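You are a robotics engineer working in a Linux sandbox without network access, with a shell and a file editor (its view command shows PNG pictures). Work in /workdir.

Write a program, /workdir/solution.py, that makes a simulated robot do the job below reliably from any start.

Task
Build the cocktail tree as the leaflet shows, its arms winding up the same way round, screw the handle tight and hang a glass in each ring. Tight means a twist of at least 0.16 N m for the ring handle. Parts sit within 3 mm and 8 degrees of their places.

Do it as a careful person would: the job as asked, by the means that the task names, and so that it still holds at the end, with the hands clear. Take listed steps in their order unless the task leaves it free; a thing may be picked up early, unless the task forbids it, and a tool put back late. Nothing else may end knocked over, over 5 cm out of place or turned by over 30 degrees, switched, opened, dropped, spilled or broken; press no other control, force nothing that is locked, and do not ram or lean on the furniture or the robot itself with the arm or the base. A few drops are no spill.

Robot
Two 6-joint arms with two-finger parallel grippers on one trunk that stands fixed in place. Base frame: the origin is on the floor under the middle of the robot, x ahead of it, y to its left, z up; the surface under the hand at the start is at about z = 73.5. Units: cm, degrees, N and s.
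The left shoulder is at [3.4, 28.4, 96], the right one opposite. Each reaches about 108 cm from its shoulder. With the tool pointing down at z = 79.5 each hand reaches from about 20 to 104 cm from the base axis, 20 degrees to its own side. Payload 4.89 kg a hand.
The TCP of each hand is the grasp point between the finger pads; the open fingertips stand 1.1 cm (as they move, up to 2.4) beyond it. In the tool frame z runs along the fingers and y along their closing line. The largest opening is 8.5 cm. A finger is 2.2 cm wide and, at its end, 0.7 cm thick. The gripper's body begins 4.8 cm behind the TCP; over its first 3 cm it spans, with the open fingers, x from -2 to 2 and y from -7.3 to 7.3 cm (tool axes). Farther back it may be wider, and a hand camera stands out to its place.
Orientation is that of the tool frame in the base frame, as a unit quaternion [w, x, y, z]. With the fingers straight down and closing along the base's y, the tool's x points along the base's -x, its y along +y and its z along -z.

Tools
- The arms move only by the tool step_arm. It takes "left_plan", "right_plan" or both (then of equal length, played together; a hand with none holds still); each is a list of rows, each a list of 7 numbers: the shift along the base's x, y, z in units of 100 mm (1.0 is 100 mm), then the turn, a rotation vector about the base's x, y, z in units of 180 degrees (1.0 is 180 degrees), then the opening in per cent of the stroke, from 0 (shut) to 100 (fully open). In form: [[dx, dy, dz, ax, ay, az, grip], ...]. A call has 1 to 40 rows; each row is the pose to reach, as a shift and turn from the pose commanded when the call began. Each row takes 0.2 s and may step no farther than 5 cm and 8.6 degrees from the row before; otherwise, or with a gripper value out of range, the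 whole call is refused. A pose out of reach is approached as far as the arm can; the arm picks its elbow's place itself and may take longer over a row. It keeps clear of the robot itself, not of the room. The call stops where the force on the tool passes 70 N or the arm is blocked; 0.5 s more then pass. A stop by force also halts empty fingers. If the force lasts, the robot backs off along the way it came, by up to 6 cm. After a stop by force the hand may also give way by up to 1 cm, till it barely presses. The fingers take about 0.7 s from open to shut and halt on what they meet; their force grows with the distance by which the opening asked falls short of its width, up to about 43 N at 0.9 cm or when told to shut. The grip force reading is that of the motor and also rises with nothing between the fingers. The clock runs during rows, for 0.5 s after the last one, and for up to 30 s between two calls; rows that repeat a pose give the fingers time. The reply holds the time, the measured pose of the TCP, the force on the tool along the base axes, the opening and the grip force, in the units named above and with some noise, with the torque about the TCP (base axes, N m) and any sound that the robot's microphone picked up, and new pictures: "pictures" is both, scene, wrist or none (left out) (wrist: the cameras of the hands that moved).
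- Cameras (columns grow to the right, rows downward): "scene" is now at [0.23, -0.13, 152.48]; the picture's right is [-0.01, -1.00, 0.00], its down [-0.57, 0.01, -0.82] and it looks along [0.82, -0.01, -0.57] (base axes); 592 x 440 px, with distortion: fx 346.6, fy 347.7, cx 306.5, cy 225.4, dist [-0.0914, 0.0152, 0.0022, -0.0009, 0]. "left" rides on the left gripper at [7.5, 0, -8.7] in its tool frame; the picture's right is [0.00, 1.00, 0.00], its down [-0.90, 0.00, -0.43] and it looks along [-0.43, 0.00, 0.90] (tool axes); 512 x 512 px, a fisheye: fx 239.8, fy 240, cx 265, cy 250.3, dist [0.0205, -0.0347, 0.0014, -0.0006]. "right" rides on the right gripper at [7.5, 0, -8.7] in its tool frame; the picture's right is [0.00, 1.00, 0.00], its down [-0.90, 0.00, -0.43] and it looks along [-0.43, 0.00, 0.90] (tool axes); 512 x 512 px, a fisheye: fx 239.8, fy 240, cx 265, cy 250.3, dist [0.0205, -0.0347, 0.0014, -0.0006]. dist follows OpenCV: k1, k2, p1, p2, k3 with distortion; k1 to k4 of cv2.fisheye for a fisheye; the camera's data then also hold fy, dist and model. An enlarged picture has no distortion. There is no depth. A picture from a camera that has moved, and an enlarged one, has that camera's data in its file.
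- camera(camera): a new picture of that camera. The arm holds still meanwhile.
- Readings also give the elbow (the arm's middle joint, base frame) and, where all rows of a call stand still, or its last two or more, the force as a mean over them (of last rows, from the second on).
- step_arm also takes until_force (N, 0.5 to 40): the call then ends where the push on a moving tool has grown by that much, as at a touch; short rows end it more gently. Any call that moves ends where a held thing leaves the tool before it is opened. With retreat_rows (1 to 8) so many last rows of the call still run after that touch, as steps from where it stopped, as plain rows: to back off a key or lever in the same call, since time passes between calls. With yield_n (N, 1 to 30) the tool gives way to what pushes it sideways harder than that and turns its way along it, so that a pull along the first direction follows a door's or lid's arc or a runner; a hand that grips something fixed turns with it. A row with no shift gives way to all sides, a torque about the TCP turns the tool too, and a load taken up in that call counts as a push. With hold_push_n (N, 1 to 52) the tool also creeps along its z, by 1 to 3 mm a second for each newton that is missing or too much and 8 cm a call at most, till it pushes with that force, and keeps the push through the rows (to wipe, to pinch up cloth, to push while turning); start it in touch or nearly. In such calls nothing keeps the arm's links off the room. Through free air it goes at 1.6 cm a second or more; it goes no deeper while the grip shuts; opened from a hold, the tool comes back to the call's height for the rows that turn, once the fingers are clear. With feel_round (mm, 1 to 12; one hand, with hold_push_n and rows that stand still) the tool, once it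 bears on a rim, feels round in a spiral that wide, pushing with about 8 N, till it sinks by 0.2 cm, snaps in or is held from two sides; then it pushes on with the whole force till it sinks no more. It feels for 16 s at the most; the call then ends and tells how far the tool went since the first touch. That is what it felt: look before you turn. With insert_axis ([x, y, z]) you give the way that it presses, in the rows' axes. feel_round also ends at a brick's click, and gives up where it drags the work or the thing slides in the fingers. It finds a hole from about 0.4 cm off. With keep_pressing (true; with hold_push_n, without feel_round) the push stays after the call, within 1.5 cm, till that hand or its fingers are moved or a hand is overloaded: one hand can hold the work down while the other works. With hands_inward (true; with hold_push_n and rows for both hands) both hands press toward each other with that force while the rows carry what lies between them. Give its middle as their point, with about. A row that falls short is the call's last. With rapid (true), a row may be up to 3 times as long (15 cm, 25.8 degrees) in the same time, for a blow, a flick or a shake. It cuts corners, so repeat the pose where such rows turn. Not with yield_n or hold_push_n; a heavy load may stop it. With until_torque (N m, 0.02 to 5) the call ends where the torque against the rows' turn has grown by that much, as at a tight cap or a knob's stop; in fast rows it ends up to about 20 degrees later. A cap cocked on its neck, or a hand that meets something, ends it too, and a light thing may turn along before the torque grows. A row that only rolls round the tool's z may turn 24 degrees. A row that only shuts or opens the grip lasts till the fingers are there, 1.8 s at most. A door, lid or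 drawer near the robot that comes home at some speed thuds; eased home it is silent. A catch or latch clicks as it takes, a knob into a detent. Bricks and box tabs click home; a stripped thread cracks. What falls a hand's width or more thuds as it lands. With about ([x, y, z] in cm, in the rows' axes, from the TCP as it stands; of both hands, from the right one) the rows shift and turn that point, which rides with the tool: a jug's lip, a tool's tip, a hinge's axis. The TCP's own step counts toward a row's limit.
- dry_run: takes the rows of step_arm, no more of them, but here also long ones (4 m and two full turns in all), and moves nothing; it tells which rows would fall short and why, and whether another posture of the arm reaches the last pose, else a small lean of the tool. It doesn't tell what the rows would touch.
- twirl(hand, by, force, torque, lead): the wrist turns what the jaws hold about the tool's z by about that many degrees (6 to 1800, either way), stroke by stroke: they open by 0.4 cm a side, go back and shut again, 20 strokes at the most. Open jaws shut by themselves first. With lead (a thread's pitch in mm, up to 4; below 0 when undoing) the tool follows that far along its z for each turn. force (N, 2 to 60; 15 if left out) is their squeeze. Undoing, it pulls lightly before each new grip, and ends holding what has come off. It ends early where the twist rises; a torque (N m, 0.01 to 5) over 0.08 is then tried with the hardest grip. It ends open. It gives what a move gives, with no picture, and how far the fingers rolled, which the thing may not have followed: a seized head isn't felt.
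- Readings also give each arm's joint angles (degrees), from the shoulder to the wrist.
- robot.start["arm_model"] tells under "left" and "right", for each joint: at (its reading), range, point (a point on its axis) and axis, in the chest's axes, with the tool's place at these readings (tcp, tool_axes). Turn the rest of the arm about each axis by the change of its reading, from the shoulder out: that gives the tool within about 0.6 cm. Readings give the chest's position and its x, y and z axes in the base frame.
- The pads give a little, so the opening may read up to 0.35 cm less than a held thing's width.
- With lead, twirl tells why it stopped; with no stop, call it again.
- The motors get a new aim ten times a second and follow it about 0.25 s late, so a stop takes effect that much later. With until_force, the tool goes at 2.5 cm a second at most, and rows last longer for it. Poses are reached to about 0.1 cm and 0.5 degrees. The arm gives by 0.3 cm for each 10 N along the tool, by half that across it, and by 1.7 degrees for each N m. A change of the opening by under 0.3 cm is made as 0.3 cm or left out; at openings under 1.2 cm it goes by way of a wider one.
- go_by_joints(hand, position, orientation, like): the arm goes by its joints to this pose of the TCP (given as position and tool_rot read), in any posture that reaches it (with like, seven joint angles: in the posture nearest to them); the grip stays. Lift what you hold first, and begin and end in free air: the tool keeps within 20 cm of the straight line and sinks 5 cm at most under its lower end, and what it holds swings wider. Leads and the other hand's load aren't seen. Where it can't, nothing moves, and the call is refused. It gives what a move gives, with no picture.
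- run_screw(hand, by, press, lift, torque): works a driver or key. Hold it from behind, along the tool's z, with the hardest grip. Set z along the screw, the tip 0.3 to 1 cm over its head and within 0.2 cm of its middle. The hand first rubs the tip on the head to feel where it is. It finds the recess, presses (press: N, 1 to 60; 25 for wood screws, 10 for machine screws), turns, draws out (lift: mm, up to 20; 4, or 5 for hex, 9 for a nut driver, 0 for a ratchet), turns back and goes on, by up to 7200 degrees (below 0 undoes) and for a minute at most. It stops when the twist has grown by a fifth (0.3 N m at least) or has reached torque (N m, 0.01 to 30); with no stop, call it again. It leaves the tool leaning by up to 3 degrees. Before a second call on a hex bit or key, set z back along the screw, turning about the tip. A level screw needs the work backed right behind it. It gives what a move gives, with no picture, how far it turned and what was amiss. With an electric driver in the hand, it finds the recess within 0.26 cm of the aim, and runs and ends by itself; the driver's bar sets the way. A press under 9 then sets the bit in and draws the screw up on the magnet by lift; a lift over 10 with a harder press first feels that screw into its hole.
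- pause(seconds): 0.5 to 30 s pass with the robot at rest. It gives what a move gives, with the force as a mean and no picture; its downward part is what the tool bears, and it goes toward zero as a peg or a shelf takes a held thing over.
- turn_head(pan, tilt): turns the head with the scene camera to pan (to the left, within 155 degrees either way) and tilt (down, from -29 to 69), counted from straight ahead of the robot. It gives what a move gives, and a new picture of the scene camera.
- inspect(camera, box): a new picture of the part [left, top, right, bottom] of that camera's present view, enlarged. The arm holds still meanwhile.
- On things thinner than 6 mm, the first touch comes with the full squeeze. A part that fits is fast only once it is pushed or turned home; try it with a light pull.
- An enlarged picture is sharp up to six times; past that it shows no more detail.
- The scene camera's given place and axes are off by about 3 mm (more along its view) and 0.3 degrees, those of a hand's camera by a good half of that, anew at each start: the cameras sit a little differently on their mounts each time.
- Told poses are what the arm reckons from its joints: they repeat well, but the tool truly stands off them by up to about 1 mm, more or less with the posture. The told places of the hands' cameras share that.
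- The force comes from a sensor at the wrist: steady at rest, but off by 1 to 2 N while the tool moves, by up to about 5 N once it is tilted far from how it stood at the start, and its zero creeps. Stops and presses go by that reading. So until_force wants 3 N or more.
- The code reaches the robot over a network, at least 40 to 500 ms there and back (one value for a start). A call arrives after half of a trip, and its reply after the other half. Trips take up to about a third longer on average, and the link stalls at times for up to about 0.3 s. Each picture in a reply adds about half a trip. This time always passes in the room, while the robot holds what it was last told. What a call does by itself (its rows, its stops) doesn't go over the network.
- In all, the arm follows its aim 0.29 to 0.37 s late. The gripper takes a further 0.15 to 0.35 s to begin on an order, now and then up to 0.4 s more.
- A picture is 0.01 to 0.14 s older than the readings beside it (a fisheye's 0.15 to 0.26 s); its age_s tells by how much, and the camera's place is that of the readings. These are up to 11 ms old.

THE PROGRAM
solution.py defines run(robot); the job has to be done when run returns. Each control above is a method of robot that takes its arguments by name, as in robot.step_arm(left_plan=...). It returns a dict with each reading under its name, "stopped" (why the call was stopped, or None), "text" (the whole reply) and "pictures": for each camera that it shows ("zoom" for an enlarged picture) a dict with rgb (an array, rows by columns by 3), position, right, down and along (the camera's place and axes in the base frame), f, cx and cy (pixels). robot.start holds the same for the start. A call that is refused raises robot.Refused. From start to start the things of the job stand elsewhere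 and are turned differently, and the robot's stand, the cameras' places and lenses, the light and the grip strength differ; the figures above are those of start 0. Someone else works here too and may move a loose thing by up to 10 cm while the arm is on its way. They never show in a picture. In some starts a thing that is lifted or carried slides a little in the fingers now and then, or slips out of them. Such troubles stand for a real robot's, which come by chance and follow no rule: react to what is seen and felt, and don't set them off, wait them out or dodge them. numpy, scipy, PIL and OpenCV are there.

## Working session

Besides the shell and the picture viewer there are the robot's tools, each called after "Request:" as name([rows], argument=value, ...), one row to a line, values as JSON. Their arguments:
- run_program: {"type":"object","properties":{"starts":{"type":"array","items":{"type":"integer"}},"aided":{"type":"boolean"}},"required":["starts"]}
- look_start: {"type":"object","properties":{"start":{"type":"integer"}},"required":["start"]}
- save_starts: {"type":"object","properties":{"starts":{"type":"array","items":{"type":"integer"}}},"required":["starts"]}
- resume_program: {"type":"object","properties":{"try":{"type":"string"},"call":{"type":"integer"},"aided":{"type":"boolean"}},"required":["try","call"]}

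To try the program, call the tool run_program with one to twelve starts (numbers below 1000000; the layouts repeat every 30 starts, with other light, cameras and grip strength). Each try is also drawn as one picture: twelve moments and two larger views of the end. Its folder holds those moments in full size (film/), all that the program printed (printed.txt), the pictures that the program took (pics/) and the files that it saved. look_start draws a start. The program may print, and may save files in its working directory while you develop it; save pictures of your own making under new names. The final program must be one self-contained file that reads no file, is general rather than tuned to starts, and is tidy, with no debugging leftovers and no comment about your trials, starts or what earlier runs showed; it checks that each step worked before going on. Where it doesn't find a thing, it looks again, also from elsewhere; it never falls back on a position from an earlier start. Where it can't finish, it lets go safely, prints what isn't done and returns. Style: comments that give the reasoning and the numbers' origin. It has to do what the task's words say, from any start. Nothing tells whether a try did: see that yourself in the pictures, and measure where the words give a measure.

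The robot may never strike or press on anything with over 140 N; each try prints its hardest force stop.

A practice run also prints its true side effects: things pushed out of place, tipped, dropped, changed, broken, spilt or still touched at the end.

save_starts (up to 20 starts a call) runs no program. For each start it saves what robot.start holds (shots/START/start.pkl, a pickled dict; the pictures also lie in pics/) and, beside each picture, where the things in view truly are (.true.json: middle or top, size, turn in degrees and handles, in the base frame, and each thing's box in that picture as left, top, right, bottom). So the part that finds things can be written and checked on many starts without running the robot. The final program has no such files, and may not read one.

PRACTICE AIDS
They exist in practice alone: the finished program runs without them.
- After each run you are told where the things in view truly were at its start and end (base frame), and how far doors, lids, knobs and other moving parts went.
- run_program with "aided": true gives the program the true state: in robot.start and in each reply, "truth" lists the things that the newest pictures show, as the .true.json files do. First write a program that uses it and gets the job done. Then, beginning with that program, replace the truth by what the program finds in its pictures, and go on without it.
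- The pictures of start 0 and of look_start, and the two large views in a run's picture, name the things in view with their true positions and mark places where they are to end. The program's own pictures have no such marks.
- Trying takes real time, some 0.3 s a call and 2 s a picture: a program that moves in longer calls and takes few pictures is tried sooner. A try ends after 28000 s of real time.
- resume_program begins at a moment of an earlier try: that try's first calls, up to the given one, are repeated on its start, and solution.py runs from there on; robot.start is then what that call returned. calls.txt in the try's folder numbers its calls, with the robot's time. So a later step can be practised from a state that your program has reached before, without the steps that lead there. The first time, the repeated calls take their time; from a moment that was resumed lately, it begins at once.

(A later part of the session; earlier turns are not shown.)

```bash
cd /workdir && cat src/3_motion.py
```

```text
# ---------------------------------------------------------------------------------------------
# Motion. A pose is [x, y, z, yaw, lean, bank]. The fingers close square to the yaw. At lean 0 they
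# point down; a positive lean swings their tips towards the yaw and puts the hand's camera
# underneath, a negative one swings them away and puts the camera on top. A bank tilts their
# closing line, which is level for all but lying things.

RISE = np.array([0.0, 0.0, 1.0, 0.0, 0.0, 0.0])
POSE_WEIGHTS = np.array([1, 1, 1, 0.3, 0.3, 0.3])    # a degree swings the wrist by about 0.3 cm

# The arms' measures, as robot.start['arm_model'] gives them.
SHOULDER = np.array([6.0, 42.0, 0.0])     # where the first two joints' axes meet, from the chest
UPPER_ARM, FOREARM, WRIST_OFFSET, WRIST_LINK, TOOL_LENGTH = 42.5, 39.2, 13.4, 10.0, 24.2
ROLL_LIMIT = 171.0    # the last joint stops at 175
LINK_RADIUS = 5.0     # generous for the forearm and the wrist's housings
STROKE = 8.5
PAD_HALF_WIDTH = 1.1

FAST, STEADY, SLOW = 4.5, 2.5, 0.8        # cm a row
# Allowed for clutter round the kit. Behind it stands the leaflet, 23 high; beside it a tray, 10 high.
CLUTTER_BEHIND, CLUTTER_BESIDE = 25.0, 13.0


def attitude(pose):
    """Rotation matrices of poses; their columns are the tool's axes."""
    yaw, lean, bank = pose[..., 3], np.radians(pose[..., 4:5]), np.radians(pose[..., 5:])
    across = heading(yaw + 90) * np.cos(bank) + UP * np.sin(bank)
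    along = heading(yaw) * np.sin(lean) - np.cross(heading(yaw), across) * np.cos(lean)
    return np.stack([np.cross(across, along), across, along], -1)


def finger_reach(width):
    """How far the fingertips stand beyond the TCP: they swing on links 5.7 long."""
    return np.sqrt(5.7 ** 2 - (width / 2 - 0.55) ** 2) - 3.27


def hand_boxes(width):
    """Low and high corners of boxes, in the tool's frame, that cover the hand's +y half."""
    half, tip = width / 2, finger_reach(width)
    boxes = np.array([[-1.1, half, tip - 3.8, 1.1, half + 0.9, tip],                  # pad
                      [-1.4, half, tip - 5.8, 1.4, half + 3.3, tip - 3.7],            # finger's root
                      [-2.0, half, -4.8, 2.0, half + 1.6, max(tip - 4.0, -4.8)],      # its inner link
                      [-2.0, 0.0, -9.8, 2.0, min(half + 4.6, 7.3), -4.8],             # knuckles
                      [-3.8, 0.0, -15.0, 3.8, 3.8, -8.0],                             # body
                      [-5.5, 0.0, -11.7, 10.0, 1.7, -8.0]])                           # camera's bracket
    return boxes[:, :3], boxes[:, 3:]


def grip_poses(thing, yaws, lean):
    """Poses that take a thing from these yaws.

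    A leaning pad dips with one corner; that corner goes beside the thing's axis, so the pads
    bear on it along an upright line even where it is only 1 cm high.
    """
    yaws, kind, slant = np.asarray(yaws, float), thing.kind, np.radians(lean)
    tip, corner = finger_reach(kind.width), PAD_HALF_WIDTH * np.clip(lean / 35, -1, 1)
    ahead = tip * np.sin(slant) - corner * np.cos(slant)
    dip = tip * np.cos(slant) + PAD_HALF_WIDTH * abs(np.sin(slant))
    places = thing.world(UP * (kind.height - kind.bite + dip)) - ahead * heading(yaws)
    banks = np.degrees(np.arcsin(heading(yaws - 90) @ thing.rot[:, 2]))
    return np.concatenate([places, np.stack([yaws, np.full_like(yaws, lean), banks], -1)], -1)


def fill_in(corners, pace):
    """Poses along straight legs, at most `pace` cm and 7 degrees apart (a row allows 8.6)."""
    legs = []
    for a, b in itertools.pairwise(corners):
        count = max(np.linalg.norm((b - a)[:3]) / pace, np.linalg.norm((b - a)[3:]) / 7, 1)
        legs.append(np.linspace(a, b, 1 + int(np.ceil(count)))[1:])
    return legs


class Room:
    """What a hand keeps clear of: known things, the table, and unknown clutter round the kit."""

    def __init__(self, things, mat, free_area):
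        self.points = np.vstack([thing.skin for thing in things] + [np.zeros(3)])
        self.nearest, self.mat, (self.low, self.high) = cKDTree(self.points), mat, free_area

    def over_clutter(self, points):
        x, y, z = np.moveaxis(points, -1, 0)
        behind = np.maximum(self.high[0] - x, z - self.mat - CLUTTER_BEHIND)
        beside = np.maximum(np.minimum(self.high[1] - y, y - self.low[1]), z - self.mat - CLUTTER_BESIDE)
        return np.minimum(behind, beside)

    def clearance(self, points):
        return np.minimum.reduce([self.nearest.query(points, distance_upper_bound=10)[0],
                                  points[..., 2] - self.mat, self.over_clutter(points)])


def enlarge(robot, name, lens, local, radius):
    """Enlarged picture of a ball about a point, which is given in the camera's frame."""
    size = np.array(lens['rgb'].shape[1::-1])
    off_axis = np.hypot(*local[:2]) + 1e-9
    angle = np.arctan2(off_axis, local[2])
    if lens.get('model') == 'fisheye':
        spread, stretch = angle, 1.0
    else:
        spread, stretch = np.tan(angle), 1 / np.cos(angle)
    spread *= 1 + lens['dist'][0] * spread ** 2 + lens['dist'][1] * spread ** 4
    # Past six times an enlargement shows no more detail.
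    share = np.clip(2 * lens['f'] * stretch * radius / np.linalg.norm(local) / size[0], 1 / 6, 0.9)
    half = share * size / 2
    middle = np.clip([lens['cx'], lens['cy']] + lens['f'] * spread * local[:2] / off_axis, half, size - half)
    box = [int(v) for v in (*(middle - half), *(middle + half))]
    return robot.inspect(camera=name, box=box)['pictures']['zoom']


class Hand:
    """One arm with its gripper and camera. `load` is what it holds, in the tool's frame."""

    def __init__(self, robot, side):
        self.robot, self.side, self.reply = robot, side, robot.start
        self.outward = 1 if side == 'left' else -1
        self.shoulder = robot.start['chest position'] + SHOULDER * [1, self.outward, 1]
        # In front of the shoulder and to the side: out of the head camera's view of the table.
        self.rest = np.r_[self.shoulder + [42, 14 * self.outward, 8], 0, 0, 0]
        self.load, self.source, self.opening = None, None, STROKE
        self.take_measured_pose()
        self.lens = robot.start['pictures'][side]
        self.camera_place = (self.lens['position'] - self.place) @ self.rot
        self.camera_axes = np.array([self.lens[axis] for axis in ('right', 'down', 'along')]) @ self.rot
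        self.mount_error = np.zeros(3)

    def reading(self, name):
        return np.asarray(self.reply[f'{self.side}_{name}'])

    @property
    def place(self):
        return self.reading('position')

    @property
    def rot(self):
        return Rotation.from_quat(np.roll(self.reading('tool_rot'), -1)).as_matrix()

    @property
    def held(self):
        """The load, where it is in the room."""
        return self.load.carried(self.place, self.rot)

    @property
    def width(self):
        return self.load.kind.width if self.load else self.opening

    @property
    def grips(self):
        """Whether the fingers are held apart by the load; they may read 0.35 under its width."""
        return self.load.kind.least_width - 0.45 < self.reading('width') < self.load.kind.width + 0.25

    def take_measured_pose(self):
        rot = self.rot
        self.aim = self.place, rot
        yaw = bearing(rot[:, 1]) - 90
        lean, bank = np.degrees(np.arcsin([rot[:, 2] @ heading(yaw), rot[2, 1]]))
        # A bank under 3 degrees is only the arm giving way, and is not to be kept up.
        self.pose = self.unwound(np.r_[self.place, yaw, lean, bank * (abs(bank) > 3)])

    def posture(self, poses):
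        """For poses: the arm's spare reach, the last joint's roll, the bearing of the arm's plane,
        and points along its forearm and wrist."""
        _, across, along = np.moveaxis(attitude(poses), -1, 0)
        wrist = poses[..., :3] - TOOL_LENGTH * along
        x, y, _ = np.moveaxis(wrist - self.shoulder, -1, 0)
        aside = np.arcsin(np.minimum(WRIST_OFFSET / np.hypot(x, y), 1))
        plane = np.degrees(np.arctan2(y, x) + self.outward * aside)
        forward, normal = heading(plane), heading(plane + 90)
        link = unit(np.cross(along, normal))
        roll = np.degrees(np.arctan2(-(across * link).sum(-1), (across * np.cross(link, along)).sum(-1)))
        joint = wrist - WRIST_LINK * link
        end = joint + self.outward * WRIST_OFFSET * normal
        span = np.linalg.norm(end - self.shoulder, axis=-1)
        bend = np.arccos(np.clip((UPPER_ARM ** 2 + span ** 2 - FOREARM ** 2) / (2 * UPPER_ARM * span), -1, 1))
        slope = (np.arcsin((end - self.shoulder)[..., 2] / span) + bend)[..., None]
        elbow = self.shoulder + UPPER_ARM * (forward * np.cos(slope) + UP * np.sin(slope))
        links = [(end, elbow, np.linspace(0, 0.6, 7)), (end, joint, np.linspace(-0.15, 1, 5)),
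                 (joint, wrist, np.linspace(-0.3, 1, 5)), (wrist, poses[..., :3], np.linspace(-0.12, 0.3, 4))]
        points = np.stack([a + (b - a) * share for a, b, shares in links for share in shares], -2)
        return UPPER_ARM + FOREARM - span, roll, plane, points

    def unwound(self, pose):
        """The pose with its yaw counted as the last joint counts it, which cannot turn past its stop."""
        _, roll, plane, _ = self.posture(pose)
        return np.r_[pose[:3], plane + roll + wrap(pose[3] - plane - roll), pose[4:]]

    def clearance(self, poses, room, width, load=None):
        """Least gap to the room at each pose, up to 4 cm; negative where the arm cannot get there."""
        spare, roll, _, links = self.posture(poses)
        gaps = np.full(len(poses), -9.0)
        good = (spare > 0.3) & (np.abs(roll) < ROLL_LIMIT)
        if not good.any():
            return gaps
        places, rots = poses[good, :3], attitude(poses[good])
        low, high = hand_boxes(width)

        def in_room(points):
            return places[:, None] + points @ rots.transpose(0, 2, 1)

        corners = np.array([[(x, y, z) for x in (a[0], b[0]) for y in (-b[1], b[1]) for z in (a[2], b[2])]
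                            for a, b in zip(low, high)])
        gap = np.minimum.reduce([room.clearance(links[good]).min(1) - LINK_RADIUS,
                                 room.over_clutter(in_room(np.vstack(corners))).min(1),
                                 in_room(np.vstack(corners[3:]))[..., 2].min(1) - room.mat])
        if load is not None:
            gap = np.minimum(gap, room.clearance(in_room(load.skin[::2])).min(1))
        # The boxes lie within 12 cm of a point 7 cm behind the TCP.
        pairs = cKDTree(places - 7 * rots[..., 2]).sparse_distance_matrix(room.nearest, 16, output_type='ndarray')
        local = np.einsum('ni,nij->nj', room.points[pairs['j']] - places[pairs['i']], rots[pairs['i']])
        local[:, 1] = np.abs(local[:, 1])
        outside = np.maximum(np.maximum(low - local[:, None], local[:, None] - high), 0)
        np.minimum.at(gap, pairs['i'], np.linalg.norm(outside, axis=2).min(1))
        gaps[good] = np.minimum(gap, 4.0)
        return gaps

    def route(self, goal, room):
        """Corners of a clear way: ways grow from both ends until two meet, then corners are cut."""
        ends = np.array([self.unwound(self.pose), self.unwound(goal)])
        snug = np.maximum(self.clearance(ends, room, self.width, self.load), 0)

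        def advance(a, b):
            """The farthest pose on the straight leg from a to b to which all is clear, and if that is b."""
            leg = np.vstack([a, *fill_in([a, b], 2.0)])
            # The way may be as tight as its ends where it leaves them, but widens to 2.5 cm. It
            # also climbs, to pass over whatever someone may have moved since the last look.
            away = np.linalg.norm(leg[1:, None, :3] - ends[:, :3], axis=2)
            wanted = np.clip((snug - 0.3 + 0.12 * away).min(1), 0.0, 2.5)
            floor = np.minimum((ends[:, 2] + 0.8 * (away - leeway)).min(1), room.mat + 20)
            # A jump of the roll means that the wrist would flip on the way.
            clear = ((self.clearance(leg[1:], room, self.width, self.load) >= wanted) & (leg[1:, 2] > floor)
                     & (np.abs(np.diff(self.posture(leg)[1])) < 30))
            return leg[np.append(~clear, True).argmax()], clear.all()

        def grow(ways, target):
            tips = np.array([way[-1] for way in ways])
            way = ways[np.linalg.norm((tips - target) * POSE_WEIGHTS, axis=1).argmin()]
            tip, arrived = advance(way[-1], target)
            ways.append(way + [tip])
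            return arrived

        def straighten(way):
            poses, corners = np.vstack([way[0], *fill_in(way, 5.0)]), [0]
            while corners[-1] < len(poses) - 1:
                here = corners[-1]
                in_line = (k for k in range(len(poses) - 1, here, -1) if advance(poses[here], poses[k])[1])
                corners.append(next(in_line, here + 1))
            return list(poses[corners])

        dice, trees = np.random.default_rng(0), ([[ends[0]]], [[ends[1]]])
        for count in range(1500):
            leeway = 4 + count / 50    # where it cannot climb at once, it may begin to later
            between = ends[0] + (ends[1] - ends[0]) * np.clip(dice.uniform(-0.5, 1.5), 0, 1)
            aside = dice.uniform([-45, -35, -5, -60, -25, 0], [10, 35, 35, 60, 25, 0]) * dice.random() ** 0.5
            target = between + aside
            target[4] = np.clip(target[4], -55, 50)    # flatter than this, the wrist's joints may line up
            grow(trees[count % 2], target)
            if grow(trees[1 - count % 2], trees[count % 2][-1][-1]):
                return straighten(straighten(trees[1][-1] + trees[0][-1][::-1])[::-1])[1:]
        raise Setback(f'the {self.side} hand finds no clear way')

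    def send(self, shifts, turns, **options):
        rows = np.c_[shifts, turns, np.full(len(shifts), 100 * self.opening / STROKE)]
        self.reply = self.robot.step_arm(**{f'{self.side}_plan': rows.tolist()}, **options)

    def play(self, poses, **options):
        """Run through close-set poses. Returns why the robot stopped early, if it did."""
        while len(poses):
            place, rot = self.aim
            turns = Rotation.from_matrix(attitude(poses[:40]) @ rot.T).as_rotvec() / np.pi
            # A rotation vector is unambiguous only below half a turn.
            count = np.append(np.linalg.norm(turns, axis=1) > 0.9, True).argmax()
            self.send((poses[:count, :3] - place) / 10, turns[:count], **options)
            if self.reply['stopped']:
                self.take_measured_pose()
                return self.reply['stopped']
            # Rows count from the commanded pose, which is never told. Reckon it from the rows, and
            # blend in the measured pose: fully where they differ by more than the arm's 0.1 cm.
            self.pose, poses = poses[count - 1], poses[count:]
            place, rot = self.pose[:3], attitude(self.pose)
            shift, turn = self.place - place, Rotation.from_matrix(self.rot @ rot.T).as_rotvec()
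            trust = 1.0 if np.linalg.norm(shift) > 0.12 or np.linalg.norm(turn) > 0.012 else 0.3
            self.aim = place + trust * shift, Rotation.from_rotvec(trust * turn).as_matrix() @ rot
        return None

    def move(self, *corners, pace=STEADY, **options):
        """Go straight from corner to corner, halting at each, as the arm follows 0.35 s late."""
        legs = fill_in([self.pose, *map(self.unwound, corners)], pace)
        halts = [np.vstack([leg, leg[-1], leg[-1]]) for leg in legs[:-1]]
        return self.play(np.vstack(halts + legs[-1:]), **options)

    def go(self, *corners, pace=STEADY):
        """A move that nothing should stop."""
        stopped = corners and self.move(*corners, pace=pace)
        if stopped:
            raise Setback(f'the {self.side} hand was stopped: {stopped}')

    def travel(self, goal, room):
        """Go round whatever is in the way, and halt long enough for a sharp picture."""
        self.go(*self.route(goal, room), goal, pace=FAST if self.load is None else STEADY)

    def roll(self, angle, step, **options):
        """Turn the upright tool on the spot, by at most 40 rows of `step` degrees."""
        turns = np.linspace(0, UP * angle / 180, 1 + int(np.ceil(abs(angle) / step)))[1:]
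        self.send(np.zeros_like(turns), turns, **options)
        self.take_measured_pose()
        return self.reply['stopped']

    def set_opening(self, width):
        self.opening = float(np.clip(width, 0, STROKE))
        self.play(np.array([self.pose, self.pose]))

    def pose_for(self, goal, yaw=None):
        """The pose that stands the load upright at the goal's place, and at its yaw if none is given."""
        axis = self.load.rot[:, 2]
        pose = np.array([0, 0, 0, 0, np.degrees(np.arctan2(-axis[0], -axis[2])), 0])
        pose[3] = goal.yaw - bearing(attitude(pose) @ self.load.rot[:, 0]) if yaw is None else yaw
        pose[:3] = goal.place - attitude(pose) @ self.load.place
        return pose

    def hides(self, points, eye):
        """Which points the hand's own camera cannot see for the fingers."""
        low, high = (corners[:-1] for corners in hand_boxes(self.reading('width') + 0.2))
        start, ends = (eye - self.place) @ self.rot, (points - self.place) @ self.rot
        ends[:, 1] = np.abs(ends[:, 1])
        # Where, from the eye (0) to the point (1), a sight line crosses each pair of a box's faces.
        crossings = (np.array([low, high])[:, None] - start) / (ends - start + 1e-9)[:, None]
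        return (crossings.min(0).max(2) < np.minimum(crossings.max(0).min(2), 1)).any(1)

    def look(self, point, radius, others=()):
        local = self.camera_axes @ ((point - self.place) @ self.rot - self.camera_place)
        shot = enlarge(self.robot, self.side, self.lens, local, radius)
        return Picture(shot, self.rot @ self.mount_error, others)

    def measure(self, thing, reach, turn=6.0, rise=0.0, tilt=0.0, others=()):
        """The thing as a close-up shows it, and that picture."""
        detail = Thing(thing.kind.detail, thing.place, thing.rot)
        picture = self.look(detail.middle, detail.kind.size + reach, [self, *others])
        seen = locate(picture, detail, reach, turn, rise, tilt)
        return Thing(thing.kind, seen.place, seen.rot, seen.score), picture
```

```bash
cd /workdir && sed -n 1,370p src/4_job.py
```

```text
# ---------------------------------------------------------------------------------------------
# The job

TABLE = 73.5          # as told; the mat's top is then measured
WORKSPACE = np.array([[54.0, -62.0], [104.0, 62.0]])    # the part of the table that the hands reach
STACK_TOP = BASE_HEIGHT + sum(kind.height for kind in STACK)

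# At this lean the camera looks straight down between the fingers, and the whole hand stays at
# least 0.5 cm behind the post, so it can lead a part all the way down.
STACK_LEAN = -52.0
# Steeper leans need less room round the part, but allow only so much of the post to stand over it.
STACK_LEANS = (STACK_LEAN, STUD_TOP), (-42.0, 10.0), (-34.0, 10.0), (-20.0, 5.0)
TABLE_LEANS = 0.0, -20.0, -34.0, STACK_LEAN
# With the camera underneath, it sees a glass's foot past the bowl.
GLASS_LEANS = 0.0, 15.0, 30.0, 45.0
YAWS = np.arange(0.0, 360, 6)

JAW_GAP = 2.2         # the jaws open this much wider than the thing they go round
RING_CLEARED = 6.8    # open so wide, the fingers turn freely round the handle's ring of 4.9
HOVER = 2.5           # the fingertips wait this far over a thing while the camera checks on it
LEAST_GAP = 0.5       # between a hand at work and anything else
TOUCH = 4.0           # N; the reading is off by up to 2 while the tool moves
# The tightest fits forgive 0.15 cm, about the cameras' error. After two misses, aim that far aside.
NUDGES = 0.15 * np.array([[0, 0, 0], [0, 0, 0], [1, 0, 0], [-1, 0, 0], [0, 1, 0], [0, -1, 0]])
# N m. The job asks for 0.16; the rest is room for the reading's noise and the thread's friction.
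SEATING_TWIST, FINAL_TWIST = 0.2, 0.27
ATTEMPTS = 8          # at each step

Carry = namedtuple('Carry', 'merit gap hand thing guise goal lean take_yaw give_yaw')


def stack_places():
    """The parts on the post from the bottom up, in the base's frame, the first arm along its x."""
    parts, height = [], BASE_HEIGHT
    for kind in STACK:
        arms_below = sum(part.kind is ARM for part in parts)
        parts.append(Thing(kind, UP * height, spin(72 * arms_below)))
        height += kind.height
    return parts


def beside_post(poses):
    """From poses over the post, those in which the camera sees past the load down onto the post."""
    # At a lean of -38 the camera is plumb over the load; the post has to be on the camera's side.
    shift = 2.9 * heading(poses[..., 3]) * np.sign(poses[..., 4:5] + 38)
    return poses + np.concatenate([shift, 0 * shift], -1)


def work_gaps(hand, thing, lean, room, lift, on_post=False):
    """For each of YAWS, a hand's least gap between gripping a thing and `lift` over that, and its roll."""
    rises = np.linspace(0, lift, 2 + int(lift / 4))[:, None, None] * RISE
    poses = grip_poses(thing, thing.yaw + YAWS, lean) + rises
    if on_post:
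        poses = np.vstack([poses, beside_post(poses[-1:])])
    gaps = hand.clearance(np.vstack(poses), room, thing.kind.width + JAW_GAP).reshape(len(poses), -1)
    # Leave room to correct the yaw and the place by a little.
    spare, rolls, _, _ = hand.posture(poses)
    return np.min([gaps, 2 * spare - 1, (ROLL_LIMIT - 4 - np.abs(rolls)) / 3], axis=(0, 1)), rolls[0]


def within(area, thing):
    plan = thing.skin[:, :2]
    return bool(((plan > area[0]) & (plan < area[1])).all())


def tiles(area, z, spacing):
    """The middles of equal tiles, at most `spacing` (x, y) large, that cover an area."""
    counts = np.ceil((area[1] - area[0]) / spacing).astype(int)
    x, y = (np.linspace(low, high, 2 * count + 1)[1::2] for low, high, count in zip(*area, counts))
    return np.stack(np.meshgrid(x, y, [z]), -1).reshape(-1, 3)


class Job:
    def __init__(self, robot):
        self.robot = robot
        self.hands = Hand(robot, 'left'), Hand(robot, 'right')
        self.screwing_hand = None
        self.mat, self.head_error, self.head_lens = TABLE + 0.5, np.zeros(3), None
        self.kit_area = None               # the part of the table where the kit was laid out
        self.area = None                   # the same, widened round what has strayed: free of clutter
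        self.base, self.built = None, []   # built parts are given in the base's frame
        self.loose, self.pegs = [], []

    # -- What is where ------------------------------------------------------------------------

    @property
    def tree(self):
        return [self.base] + [self.on_tree(part) for part in self.built] if self.base else []

    @property
    def on_mat(self):
        """The mat reaches at least 2 cm beyond the kit, so to 2 cm inside its area."""
        return self.kit_area + [[2], [-2]]

    def on_tree(self, part):
        return part.carried(self.base.place, self.base.rot)

    def room(self, *without, tree=True):
        things = [thing for thing in self.loose + self.pegs if thing not in without]
        return Room(things + (self.tree if tree else []), self.mat, WORKSPACE if self.area is None else self.area)

    def head_look(self, point, radius, others=()):
        lens = self.head_lens
        local = np.array([lens['right'], lens['down'], lens['along']]) @ (point - lens['position'])
        return Picture(enlarge(self.robot, 'scene', lens, local, radius), self.head_error, others)

    def overlook(self, hand):
        """Bring a hand high over its half of the kit, leaning so that the fingers are out of the view."""
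        middle = np.r_[self.kit_area.mean(0), self.mat]
        hand.travel(np.r_[middle + [-10, 22 * hand.outward, 38], 0, 15, 0], self.room())

    def hand_looks(self):
        """Pictures of the whole workspace, each from the hand that is over that side of it."""
        pictures = []
        for hand in self.hands:
            self.overlook(hand)
            pictures += [hand.look(tile, 19) for tile in tiles(WORKSPACE, self.mat + 3, 27)
                         if (hand.place - tile)[1] * hand.outward < 35]
        return pictures

    def close_up(self, hand, thing, others=()):
        """A loose thing as a hand's camera measures it."""
        # What has strayed may rest on the mat's edge, or 0.9 cm lower on the table, where the head
        # camera takes it to be 1.2 cm farther off.
        fallen, strayed = isinstance(thing.kind, Fallen), not within(self.on_mat + [[-1], [1]], thing)
        return hand.measure(thing, 1.2 + 0.8 * strayed, rise=max(0.9 * strayed, 0.6 * fallen),
                            tilt=4.0 * (strayed or fallen), others=others)[0]

    def verify(self, thing):
        """The real thing behind a match, or None. In doubt a hand checks, from high over any clutter."""
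        if self.kit_area is None:
            return thing if thing.score > FAIR_MATCH and not isinstance(thing.kind, Fallen) else None
        if thing.score > SURE_MATCH and within(self.on_mat, thing):
            return thing
        hand = self.hands[int(thing.place[1] < self.kit_area[:, 1].mean())]
        self.overlook(hand)
        seen = self.close_up(hand, thing, self.tree + self.loose)
        return seen if seen.score > SURE_FIT else None

    def missing(self):
        return Counter(KIT + [BASE]) - Counter(thing.kind.standing for thing in self.tree + self.loose)

    def note(self, things):
        """Take note of those things that are still missing."""
        for thing in things:
            if not self.missing()[thing.kind.standing] or crowded(thing, self.loose):
                continue
            if thing.kind is BASE:
                self.base = thing
            else:
                self.loose.append(thing)
            # Things stand free, so the room between them and 4 cm round them holds nothing else.
            # Beside a fallen thing the knuckles need 7; they come from above, past low clutter.
            margin = np.array([4, 7 if isinstance(thing.kind, Fallen) else 4])
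            points = np.vstack([thing.skin[:, :2] - margin, thing.skin[:, :2] + margin,
                                *([] if self.area is None else self.area)])
            self.area = np.array([points.min(0), points.max(0)])

    def survey(self):
        """Find the base, if it is not yet known, and all that is not yet on the tree."""
        def seek(pictures, area):
            for picture in pictures:
                picture.others = self.tree + self.loose
            self.note(take_stock(pictures, self.missing(), area, self.mat, self.verify))

        def seen_again(thing):
            # The head camera is off by up to 0.8 cm at the mat's ends.
            return settle(min(pictures, key=lambda picture: picture.off_centre(thing.middle)), thing, 0.9)

        self.clear_hands()
        # Nothing is moved by more than 10 cm, of which the area's margin already covers 4.
        area = WORKSPACE if self.area is None else np.clip(self.area + [[-6], [6]], *WORKSPACE)
        # A picture is 48 cm wide; they overlap by an arm's length, so each thing is whole in one.
        pictures = [self.head_look(tile, 24, self.tree) for tile in tiles(area, self.mat + 3, [50, 35])]
        last_seen = [(thing, seen_again(thing)) for thing in self.loose]
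        self.loose, self.area = [], self.kit_area
        self.note(seen for _, seen in last_seen if seen.score > FAINT_MATCH)
        seek(pictures, area)
        if self.area is None:
            raise Setback('nothing of the kit is to be seen')
        if self.kit_area is None:
            self.kit_area = self.area
        # What the tree hides is taken to be where it was.
        self.note(thing for thing, seen in last_seen if seen.score > 0.9 * UNSEEN)
        if self.missing():
            seek(self.hand_looks(), WORKSPACE)
        if self.missing():
            print('not seen:', ', '.join(kind.name for kind in self.missing().elements()))
        self.clear_hands()

    def get_bearings(self):
        for hand in self.hands:
            hand.go(hand.pose + RISE * max(0, self.mat + 32 - hand.pose[2]), hand.rest, pace=FAST)
        # From the head, the middle of the hands' reach on the table lies 42 degrees down.
        self.head_lens = self.robot.turn_head(pan=0, tilt=42)['pictures']['scene']
        self.survey()
        if not self.base:
            raise Setback('the base is not to be seen')
        self.kit_area = self.area
        self.pegs = [Thing(PEG, thing.place) for thing in self.loose if thing.kind is HANDLE]

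    def calibrate(self, hand):
        """Measure one flat part from all round: the differences tell how the camera is mounted."""
        flat = [thing for thing in self.loose if thing.kind in (ARM, SPACER, COLLAR)]
        room = self.room()

        def views(thing):
            plane = bearing(thing.place - hand.shoulder)
            poses = np.array([[0, 0, 0, plane + yaw, lean, 0] for yaw, lean in
                              ((0, 10), (0, 35), (90, 0), (-90, 0), (140, STACK_LEAN), (-140, STACK_LEAN))], float)
            # From 18 cm, about as far as the camera is from things at work.
            poses[:, :3] = thing.middle - attitude(poses) @ (hand.camera_place + 18 * hand.camera_axes[2])
            return poses[hand.clearance(poses, room, hand.opening) > 2]

        thing = max(flat, default=None,
                    key=lambda thing: len(views(thing)) - 0.05 * level_distance(thing.place, hand.shoulder))
        if not thing or len(views(thing)) < 3:
            raise Setback(f'the {hand.side} camera cannot get round any flat part')
        rows, places, seen = [], [], thing
        for pose in sorted(map(hand.unwound, views(thing)), key=lambda pose: abs(pose[3] - 1)):
            hand.travel(pose, room)
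            seen, picture = hand.measure(seen, 1.0 if rows else 2.5, rise=0.6 if rows else 1.0)
            if seen.score < FAIR_FIT:
                raise Setback(f'the {thing.kind.name} is not where it was')
            # Distance comes from apparent size alone, so it counts less than direction.
            sight = unit(seen.middle - picture.eye)
            weight = np.eye(3) - 0.6 * np.outer(sight, sight)
            rows.append(weight @ np.c_[np.eye(3), -hand.rot])
            places.append(weight @ seen.middle)
        solution = np.linalg.lstsq(np.vstack(rows), np.concatenate(places))[0]
        if np.abs(np.vstack(rows) @ solution - np.concatenate(places)).max() > 0.25:
            raise Setback(f'the {hand.side} camera\'s views disagree')
        hand.mount_error = hand.mount_error + solution[3:]
        # The same part tells the mat's height and by how much the head camera is off.
        shift = solution[:3] - thing.middle
        self.mat, self.head_error = self.mat + shift[2], self.head_error + shift
        for other in (self.base, *self.loose, *self.pegs):
            other.place += shift
        self.rest(hand)

    def find_tree(self, reach):
        """Fit the whole tree to a head picture, when it may have been shifted or turned."""
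        parts = [part for part in self.built if part.kind in STACK]
        solids = BASE.solids + [Fitted(solid, part) for part in parts for solid in part.kind.solids]
        kind = Kind('tree', solids, period=360 * any(part.kind is ARM for part in parts))
        tree = Thing(kind, self.base.place, self.base.rot)
        picture = self.head_look(tree.middle, kind.size + reach, self.loose)
        tree = search(picture, tree, reach, 0.5, np.arange(-36, 37, 4) if kind.period else (0,))
        tree = refine([picture], tree, 0.4)
        if tree.score < 0.3:
            raise Setback('the tree is not to be seen')
        # Within the head camera's error, the last close look is the better measure.
        moved, turned = level_distance(tree.place, self.base.place) > 0.6, abs(wrap(tree.yaw - self.base.yaw)) > 2
        self.base = Thing(BASE, (tree if moved else self.base).place, (tree if turned else self.base).rot)

    def find_post(self, hand, reach=0.7, turn=8.0):
        """Measure the post's end with a hand's camera, and so the base's place and turn."""
        end, top = POST_END, self.built[-1] if self.built else None
        if top and top.place[2] + top.kind.height > POST_TOP:
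            # The top part covers the post's taper, and shows its place just as well.
            end = Kind('post', [STUD, Fitted(top.kind.solids[0], top)], period=72 * (top.kind is ARM))
        seen, _ = hand.measure(Thing(end, self.base.place, self.base.rot), reach, turn,
                               others=[hand.held] if hand.load else [])
        if seen.score < 0.35:
            raise Setback('the post is not where it was')
        self.base = Thing(BASE, seen.place, seen.rot)

    def check_load(self, hand):
        """Measure where the load sits in the fingers now."""
        expected = hand.held
        seen, picture = hand.measure(expected, 1.1, rise=0.6, tilt=3)
        if seen.score < 0.3:
            raise Setback(f'the {seen.kind.name} is not where it should be in the fingers')
        # It was upright when taken, and a tilt under 1.5 degrees is within the picture's error.
        if seen.rot[:, 2] @ expected.rot[:, 2] > np.cos(np.radians(1.5)):
            rot = spin(seen.yaw - expected.yaw) @ expected.rot
            steady = Thing(seen.kind.detail, seen.middle - rot @ seen.kind.middle, rot)
            steady = refine([picture], steady, 0.1, rise=0.3)
            seen = Thing(seen.kind, steady.place, steady.rot)
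        if seen.kind is GLASS:
            # The foot is what has to pass the ring, and it hangs 10 cm from the fingers.
            seen.place = refine([picture], Thing(FOOT, seen.place, seen.rot), 0.1).place
        hand.load = seen.seen_from(hand.place, hand.rot)

    # -- Taking and giving --------------------------------------------------------------------

    def rest(self, hand):
        hand.travel(hand.rest, self.room())

    def holds(self, thing, leans, hands=None):
        """The hands, leans and guises in which a thing can be taken, each with its gaps and rolls."""
        kind = thing.kind
        room = self.room(thing, tree=kind is not BASE)
        for hand, lean, guise in itertools.product(hands or self.hands, leans, kind.guises):
            gaps, rolls = work_gaps(hand, guise.carried(thing.place, thing.rot), lean, room, kind.bite + HOVER)
            if kind is HANDLE or isinstance(kind, Fallen):
                gaps[YAWS % 180 != 0] = -9    # with its ring or its length between the fingers
            if kind is BASE:
                gaps[YAWS % 36 != 18] = -9    # with one pad on a side of the post
            if gaps.max() >= LEAST_GAP:
                yield hand, lean, guise, gaps, rolls

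    def plan(self, things, goal, lift, leans, hands=None, on_post=False):
        """A roomy way to take one of the things and lower it by `lift` onto the goal, if there is one.

        The leans are trusted to keep a hand clear of the tree while it works on the post. To right
        a fallen thing, the hand swings from its lean to the opposite one.
        """
        def carries(thing):
            righting, room = thing.kind is not goal.kind, self.room(thing, tree=not on_post)
            for hand, lean, guise, take, take_roll in self.holds(thing, leans, hands):
                give, give_roll = work_gaps(hand, goal, -lean if righting else lean, room, lift, on_post)
                both = np.minimum(np.minimum(take[:, None], give), 3.0)
                if righting:
                    both[YAWS != 180 * (lean > 0)] = -9    # from the side of its top
                if thing.kind is BASE or goal.kind.period == 360:
                    both[YAWS[:, None] != YAWS] = -9       # these must arrive at the goal's yaw
                # Of equally roomy ways, the plainest: little slant, little turning, the nearer hand.
                merit = (both - 9 * (both < LEAST_GAP) - 0.01 * abs(lean) - 0.08 * guise.tilt
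                         - 0.002 * np.abs(take_roll[:, None] - give_roll)
                         - 0.01 * level_distance(thing.place, hand.shoulder))
                i, j = np.unravel_index(merit.argmax(), merit.shape)
                if both[i, j] >= LEAST_GAP:
                    yield Carry(merit[i, j], both[i, j], hand, thing, guise, goal, lean,
                                thing.yaw + guise.yaw + YAWS[i], goal.yaw + YAWS[j])

        best = [max(carries(thing), key=lambda carry: carry.merit, default=None) for thing in things]
        # Given room enough, the farthest thing goes first: the growing tree will be in its way.
        return max(filter(None, best), default=None,
                   key=lambda carry: min(carry.gap, 1.4) + 0.005 * level_distance(carry.thing.place, 0))

    def confirm(self, hand, thing):
        """The thing under the hand, measured closely. If it is not as thought, note what is there."""
        kind, seen = thing.kind, self.close_up(hand, thing)
        agrees = seen.score > FAIR_FIT
        if agrees and kind is ARM:
            # Its hole looks the same after a fifth of a turn; a wider picture shows which way it points.
            pointing = search(hand.look(seen.place, ARM_LENGTH + 3, [hand]), seen, 0.1, 0.2, np.arange(0, 360, 72))
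            agrees, seen = abs(wrap(pointing.yaw - seen.yaw)) < 1, Thing(ARM, seen.place, pointing.rot, seen.score)
        if agrees:
            return seen
        if kind.standing.hold:
            seen = find_upset(hand.look(thing.middle, kind.size + 3, [hand]), thing, self.mat)
        self.loose.remove(thing)
        if seen.score > FAIR_FIT:
            self.loose.append(seen)
        raise Setback(f'the {kind.name} is not as it was')

    def take(self, carry):
        """Take a loose thing and lift it clear."""
        hand, thing, kind = carry.hand, carry.thing, carry.thing.kind
        hover = (kind.bite + HOVER) * RISE
        hand.opening = kind.width + JAW_GAP
        pose = grip_poses(carry.guise.carried(thing.place, thing.rot), carry.take_yaw, carry.lean)
        hand.travel(pose + hover, self.room())
        seen = self.confirm(hand, thing)
        same = carry.guise.carried(seen.place, seen.rot)
        pose = grip_poses(same, carry.take_yaw + wrap(seen.yaw - thing.yaw), carry.lean)
        self.grip(hand, same, pose)
        self.loose.remove(thing)
        hand.source = seen, pose[3]
        hand.go(pose + hover, pace=SLOW)
        if not hand.grips:
            raise Setback(f'the {kind.name} did not come along')

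    def grip(self, hand, thing, pose):
        kind = thing.kind
        if hand.move(pose + (kind.bite + 0.5) * RISE, pose, pace=SLOW, until_force=TOUCH):
            # A touch at the very end is the mat; any higher, a finger has met something.
            short = hand.place[2] - pose[2]
```

```bash
cd /workdir && sed -n 370,740p src/4_job.py
```

```text
            short = hand.place[2] - pose[2]
            hand.go(hand.pose + RISE * (0.25 if short < 0.25 else kind.bite + HOVER))
            if short >= 0.25:
                raise Setback(f'a finger met something beside the {kind.name}')
        # Glass gets about 30 N rather than the full 43.
        hand.set_opening(kind.width - 0.9 if kind.standing is GLASS else 0)
        hand.load = thing.seen_from(hand.place, hand.rot)
        hand.load.place[1] = 0    # the jaws centre it
        if not hand.grips:
            self.release(hand)
            raise Setback(f'the fingers missed the {kind.name}')

    def release(self, hand):
        """Open and draw back along the fingers, till their tips are clear."""
        kind, hand.load = hand.load.kind, None
        hand.set_opening(kind.width + JAW_GAP)
        hand.go(hand.pose + 0.5 * RISE + np.r_[-(kind.bite + 4) * hand.rot[:, 2], 0, 0, 0])

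    def lower(self, hand, goal, yaw=None, force=TOUCH):
        """Lower the load until it rests on something; returns how far over the goal that is."""
        height = np.inf
        while True:
            hand.move(hand.pose_for(goal, yaw) - 0.5 * RISE, pace=SLOW, until_force=force)
            before, height = height, hand.held.place[2] - goal.place[2]
            # A brush on the way also stops the hand, but only once.
            if height < 0.3 or before - height < 0.15 or not hand.grips:
                return height

    def seats(self, hand, goal, yaw, force, slack):
        """Whether the load goes down to within `slack` of the goal. If not, it is lifted again."""
        over, start = hand.pose, hand.held.place[2]
        height = self.lower(hand, goal, yaw, force)
        if not hand.grips:
            # What slips out once it is well in drops home by itself.
            if start - hand.held.place[2] > 2:
                return True
            raise Setback(f'the {goal.kind.name} is lost on the way down')
        if abs(height) > slack:
            hand.go(over)
        return abs(height) <= slack

    def put_down(self, hand, spot, yaw):
        """Set the load on the mat."""
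        hand.travel(hand.pose_for(spot, yaw) + (spot.kind.bite + HOVER) * RISE, self.room())
        self.lower(hand, spot, yaw)
        self.loose.append(Thing(spot.kind, spot.place, spin(hand.held.yaw)))
        self.release(hand)

    def free_spots(self, kind, thing):
        """Roomy spots on the mat for a kind; first those nearest to the thing."""
        room, places = self.room(thing), tiles(self.on_mat, self.mat, 4)
        for place in places[level_distance(places, thing.place).argsort()]:
            for turn in np.arange(0, kind.period or 1, 60):
                spot = Thing(kind, place, spin(turn))
                if within(self.on_mat, spot) and room.nearest.query(spot.skin)[0].min() > 3.5:
                    yield spot

    def relay(self, thing, suits):
        """Move a thing to a free spot that `suits` accepts. Tells whether there is one."""
        kind = thing.kind
        lift, leans = kind.bite + HOVER, GLASS_LEANS if kind is GLASS else TABLE_LEANS
        if not any(self.holds(thing, leans)):
            return False
        for spot in self.free_spots(kind, thing):
            carry = suits(spot) and self.plan([thing], spot, lift, leans)
            if carry:
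                self.take(carry)
                carry.hand.source = spot, None if kind.period == 360 else carry.give_yaw
                self.put_down(carry.hand, *carry.hand.source)
                return True
        return False

    def stand_up(self, fallen):
        """Right a fallen thing, or else lay it where that can be done. Tells whether there is a way."""
        inside = fallen.kind.inside

        def righting(thing, least_gap=1.0):
            carries = (self.plan([thing], spot, spot.kind.bite + HOVER, (-inside.tilt / 2, inside.tilt / 2))
                       for spot in itertools.islice(self.free_spots(inside.kind, thing), 4))
            return next((carry for carry in carries if carry and carry.gap >= least_gap), None)

        carry = righting(fallen, LEAST_GAP)
        if not carry:
            return self.relay(fallen, righting)
        self.take(carry)
        hand = carry.hand
        hand.load, hand.source = inside.carried(hand.load.place, hand.load.rot), (carry.goal, carry.give_yaw)
        self.put_down(hand, *hand.source)
        self.loose[-1].kind = fallen.kind.standing
        return True

    def make_room(self, thing):
        """Move a neighbour away from a thing, and clear of the tree's arms. Tells whether one can be."""
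        nearest = Room([thing], self.mat, self.area).nearest

        def distance(other):
            return nearest.query(other.skin)[0].min()

        def hinders(other, margin=0.0):
            # The fingers need 4.5 cm beside what they take, and the hand widens upward by 45 degrees.
            return distance(other) < 4.5 + other.kind.height + margin

        def suits(spot):
            from_post = level_distance(spot.place, self.base.place)
            return not hinders(spot, 2) and from_post > ARM_LENGTH + spot.kind.radius + 4

        near = [other for other in self.loose if other is not thing and hinders(other)]
        return any(self.relay(other, suits) for other in sorted(near, key=distance))

    def fetch(self, goal, lift, leans, hands=None, on_post=False):
        """Find a thing of the goal's kind and take it in a grip that can lower it onto the goal."""
        def suits(spot):
            carry = self.plan([spot], goal, lift, leans, hands, on_post)
            return carry and carry.gap > 1

        for _ in range(12):
            self.survey()
            things = [thing for thing in self.loose if thing.kind.standing is goal.kind]
            upright = [thing for thing in things if thing.kind is goal.kind]
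            carry = self.plan(upright, goal, lift, leans, hands, on_post)
            if carry:
                self.take(carry)
                return carry
            # What has fallen or been pushed into a corner comes last, when there is most room.
            if not (any(self.relay(thing, suits) if thing in upright else self.stand_up(thing) for thing in things)
                    or any(map(self.make_room, things))):
                break
        # They may have been mistaken, so the next survey is to seek them afresh.
        self.loose = [thing for thing in self.loose if thing not in things]
        raise Setback(f'there is no {goal.kind.name} that a hand can bring to its place')

    # -- The steps ----------------------------------------------------------------------------

    def draw_base_near(self):
        """Screwing needs the hand upright over the post; bring the base just within that reach."""
        hand = self.screwing_hand = min(self.hands, key=lambda hand: level_distance(self.base.place, hand.shoulder))
        homeward = unit((hand.shoulder - self.base.place) * [1, 1, 0])
        shifts = np.arange(0, 15, 0.1)[:, None] * homeward
        top = grip_poses(Thing(HANDLE, self.base.place + UP * (STUD_TOP + 0.8)), 0, 0)
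        # With 2.3 cm of reach to spare there, the hands also get to the far rings.
        shift = shifts[np.argmax(hand.posture(top + np.c_[shifts, 0 * shifts])[0] > 2.3)]

        def carry_to(goal):
            carry = self.plan([self.base], goal, 1, [STACK_LEAN], [hand], on_post=True)
            if not carry:
                raise Setback('the hand cannot get at the post')
            return carry

        carry = carry_to(self.base.shifted(shift))
        hand.opening = BASE.width + JAW_GAP
        # From here the camera looks straight down on the post.
        view = grip_poses(self.base, carry.take_yaw, STACK_LEAN) + (BASE.bite + HOVER) * RISE
        view[:3] -= 2.5 * heading(carry.take_yaw)
        hand.travel(view, self.room())
        self.find_post(hand, reach=1.5, turn=36)
        # The first arm takes the post's side that is nearest to the robot. Turned square to the robot
        # (by 25 degrees at most), it leaves the two far rings well to the left and right of the post.
        askew = wrap(self.base.yaw - 180, 72)
        self.base.rot = spin(180 + askew)
        goal = Thing(BASE, self.base.place + shift, spin(180 + askew - np.clip(askew, -25, 25)))
        pose = grip_poses(self.base, carry_to(goal).take_yaw, STACK_LEAN)
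        hand.travel(pose + (BASE.bite + HOVER) * RISE, self.room())
        self.grip(hand, self.base, pose)
        try:
            # The arm gives 0.3 cm under the base's kilogram.
            hand.go(pose + RISE, hand.pose_for(goal) + RISE, pace=SLOW)
            self.lower(hand, goal, force=7)
        finally:
            self.base = Thing(BASE, [*hand.held.place[:2], self.mat], goal.rot)
            self.release(hand)

    def bring_over_post(self, hand, part, yaw, nudge):
        """Line the load up just over the stud, by one look at both. Returns its place on the tree."""
        lift = (STUD_TOP + 0.7 - part.place[2]) * RISE
        hand.travel(beside_post(hand.pose_for(self.on_tree(part), yaw) + lift), self.room())
        self.check_load(hand)
        self.find_post(hand)
        goal = self.on_tree(part).shifted(spin(hand.pose[3]) @ nudge)
        hand.go(hand.pose_for(goal, yaw) + lift, pace=SLOW)
        return goal

    def thread(self, part):
        """Put the next part on the post and lead it down to its seat."""
        kind = part.kind
        leans = [lean for lean, most in STACK_LEANS if STUD_TOP - part.place[2] - kind.height < most]
        carry = self.fetch(self.on_tree(part), STUD_TOP + 0.7 - part.place[2], leans, on_post=True)
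        hand, yaw = carry.hand, None if kind is ARM else carry.give_yaw
        for nudge in NUDGES:
            if self.seats(hand, self.bring_over_post(hand, part, yaw, nudge), yaw, force=7, slack=0.3):
                break
        else:
            raise Setback(f'the {kind.name} does not go down the post')
        self.built.append(part)
        self.release(hand)

    def start_handle(self):
        """Stand the handle on the stud and turn it till the thread holds it."""
        part = Thing(HANDLE, UP * STACK_TOP)
        hand = self.fetch(self.on_tree(part), STUD_TOP + 0.7 - STACK_TOP, [0], [self.screwing_hand], True).hand
        # Wound back so far, the wrist has room for three quarters of a turn.
        yaw = hand.posture(grip_poses(self.on_tree(part), 0, 0))[2] + 160
        for nudge in NUDGES:
            goal = self.bring_over_post(hand, part, yaw, nudge)
            over = hand.pose
            # The thread begins about 0.7 cm over the seat, too near to the stud's tip to tell by height.
            if self.seats(hand, goal.shifted(0.7 * UP), yaw, force=5, slack=0.4):
                # The arm gives 0.03 cm a newton: a push of 6 N for the first turn, then a light pull.
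                hand.go(hand.pose - 0.2 * RISE)
                for _ in range(2):
                    hand.roll(-135, 5, about=(hand.held.place - hand.place).tolist())
                hand.go(hand.pose + 0.35 * RISE)
                # A free handle rises with the hand; one that the thread holds keeps the hand down.
                if hand.pose[2] - hand.place[2] > 0.35 / 2:
                    break
                hand.go(hand.pose + RISE, over)
        else:
            raise Setback('the handle does not catch the thread')
        hand.go(hand.pose - 0.2 * RISE)
        self.built.append(Thing(HANDLE, UP * (hand.held.place[2] - self.mat), spin(hand.pose[3] - self.base.yaw)))
        hand.load = None
        hand.set_opening(RING_CLEARED)

    def turn_handle(self, angle, step, torque):
        """One grip and clockwise turn of the handle. Tells whether the twist grew to `torque`."""
        hand, handle = self.screwing_hand, self.on_tree(self.built[-1])
        pose = grip_poses(handle, handle.yaw, 0)
        plane = hand.posture(pose)[2]
        # The ring looks the same after half a turn; this choice leaves the wrist room for the stroke.
        middle = plane + angle / 2 - 20 * (angle < 180)
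        pose[3] = middle + wrap(pose[3] - middle, 180)
        if level_distance(hand.place, pose[:3]) > 1:
            hand.opening = RING_CLEARED
            hand.travel(pose, self.room())
        hand.take_measured_pose()
        hand.go(pose)
        hand.set_opening(0)
        if abs(hand.reading('width') - HANDLE.width) > 0.4:
            hand.set_opening(RING_CLEARED)
            raise Setback('the fingers missed the handle')
        height = hand.place[2]
        stopped = hand.roll(-angle, step, until_torque=torque)
        # The handle draws the hand down with it.
        self.built[-1] = Thing(HANDLE, self.built[-1].place + UP * (hand.place[2] - height),
                               spin(hand.pose[3] - self.base.yaw))
        hand.set_opening(RING_CLEARED)
        return bool(stopped) and 'torque' in stopped

    def steady_base(self, hand):
        """Press the shut fingers on the marble, so that the tree cannot turn with the handle."""
        marble, room = Kind('marble', BASE.solids[:1]), self.room()
        # From under the rings, 5 cm from the post: well inside the base's foot, so it cannot tip.
        poses = np.array([grip_poses(Thing(marble, self.base.place + 5 * heading(yaw)), yaw, lean)
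                          for yaw in YAWS for lean in (-42, STACK_LEAN)])
        merit = (np.minimum(hand.clearance(poses + 2 * RISE, room, 0), 1.5)
                 - 0.005 * np.abs(wrap(poses[:, 3] - bearing(hand.shoulder - self.base.place))))
        pose = poses[merit.argmax()]
        hand.set_opening(0)
        hand.travel(pose + 2 * RISE, room)
        free = hand.reading('wrist_force')[2]
        hand.move(pose - 0.5 * RISE, pace=SLOW, until_force=TOUCH)
        hand.go(hand.pose - 0.35 * RISE)    # the arm gives way to that with about 15 N
        if hand.reading('wrist_force')[2] < free + 5:
            raise Setback('the fingers do not bear on the base')

    def tighten_handle(self):
        helper, = set(self.hands) - {self.screwing_hand}
        try:
            self.steady_base(helper)
            # It has 0.85 cm to go, at 0.08 cm a half turn. A slow stroke confirms that it has seated.
            if not any(self.turn_handle(180, 6, SEATING_TWIST) and self.turn_handle(60, 2, FINAL_TWIST)
                       for _ in range(16)):
                raise Setback('the handle does not come tight')
        finally:
            helper.go(helper.pose + 2.5 * RISE)
        self.screwing_hand.take_measured_pose()
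        self.clear_hands()
        self.find_tree(reach=2)

    def hang_glass(self, arm):
        """Pass a glass's foot through the arm's ring and lower it till its bowl rests there."""
        ring = self.on_tree(Thing(RING, arm.world(ARM_RING.centre)))
        drop, lift = UP * (RING_HEIGHT - GLASS_DROP), GLASS_DROP + 1.5
        carry = self.fetch(Thing(GLASS, ring.place + drop), lift, GLASS_LEANS)
        hand, yaw = carry.hand, carry.give_yaw
        for nudge in NUDGES:
            hand.travel(hand.pose_for(Thing(GLASS, ring.place + drop), yaw) + lift * RISE, self.room())
            self.check_load(hand)
            ring, _ = hand.measure(ring, 1.2, rise=0.2)
            if ring.score < 0.4:
                raise Setback('the ring is not where it was')
            goal = Thing(GLASS, ring.place + drop + spin(yaw) @ nudge)
            hand.go(hand.pose_for(goal, yaw) + lift * RISE, pace=SLOW)
            if self.seats(hand, goal, yaw, TOUCH, slack=0.6):
                break
        else:
            raise Setback('the glass does not go into its ring')
        self.built.append(goal.seen_from(self.base.place, self.base.rot))
        self.release(hand)
        if hand.measure(goal, 0.7, rise=0.3, tilt=5)[0].score < 0.25:
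            self.built.pop()
            raise Setback('the glass does not hang in its ring')

    # -- The whole ----------------------------------------------------------------------------

    def clear_hands(self):
        """Put back what a hand still holds, and bring both to rest."""
        for hand in self.hands:
            if hand.load:
                hand.set_opening(hand.opening)    # time for emptied fingers to shut
            if hand.load and not hand.grips:
                print(f'the {hand.load.kind.name} has slipped out of the fingers')
                self.loose.append(hand.source[0])    # the best guess until the next look
                self.release(hand)
            if hand.load:
                self.put_down(hand, *hand.source)
            if np.abs(hand.pose - hand.rest).max() > 1:
                self.rest(hand)

    def attempt(self, step, *arguments):
        """Whether a step gets done. After a setback the hands are cleared and it is begun anew."""
        for count in range(ATTEMPTS):
            try:
                if count and self.base:
                    self.clear_hands()
                    self.find_tree(reach=10)
                    self.survey()
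                step(*arguments)
                return True
            except (Setback, self.robot.Refused) as setback:
                print(f'setback: {setback}')
        return False

    def let_go(self):
        """Stand what is still held on whatever is under it, and draw back."""
        for hand in self.hands:
            if hand.load:
                hand.move(hand.pose - RISE * (hand.held.place[2] - TABLE), pace=SLOW, until_force=TOUCH)
                self.release(hand)
        self.clear_hands()

    def build(self):
        parts = stack_places()
        steps = [('find the kit', self.get_bearings)]
        steps += [(f'check the {hand.side} camera', self.calibrate, hand) for hand in self.hands]
        steps += [('bring the base within reach', self.draw_base_near)]
        steps += [(f'put on a {part.kind.name}', self.thread, part) for part in parts]
        steps += [('start the handle', self.start_handle), ('tighten the handle', self.tighten_handle)]
        # From the lowest ring up, so that no glass stands over the ring being filled.
        steps += [('hang a glass', self.hang_glass, part) for part in parts if part.kind is ARM]
        while steps and self.attempt(*steps[0][1:]):
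            steps.pop(0)
        undone = [step[0] for step in steps]
        if not (self.attempt(self.clear_hands) or self.attempt(self.let_go)):
            undone.append('clear the hands')
        if undone:
            print('not done:', '; '.join(undone))
        else:
            print('the tree is built, its handle is tight and all five glasses hang')


def run(robot):
    Job(robot).build()
```

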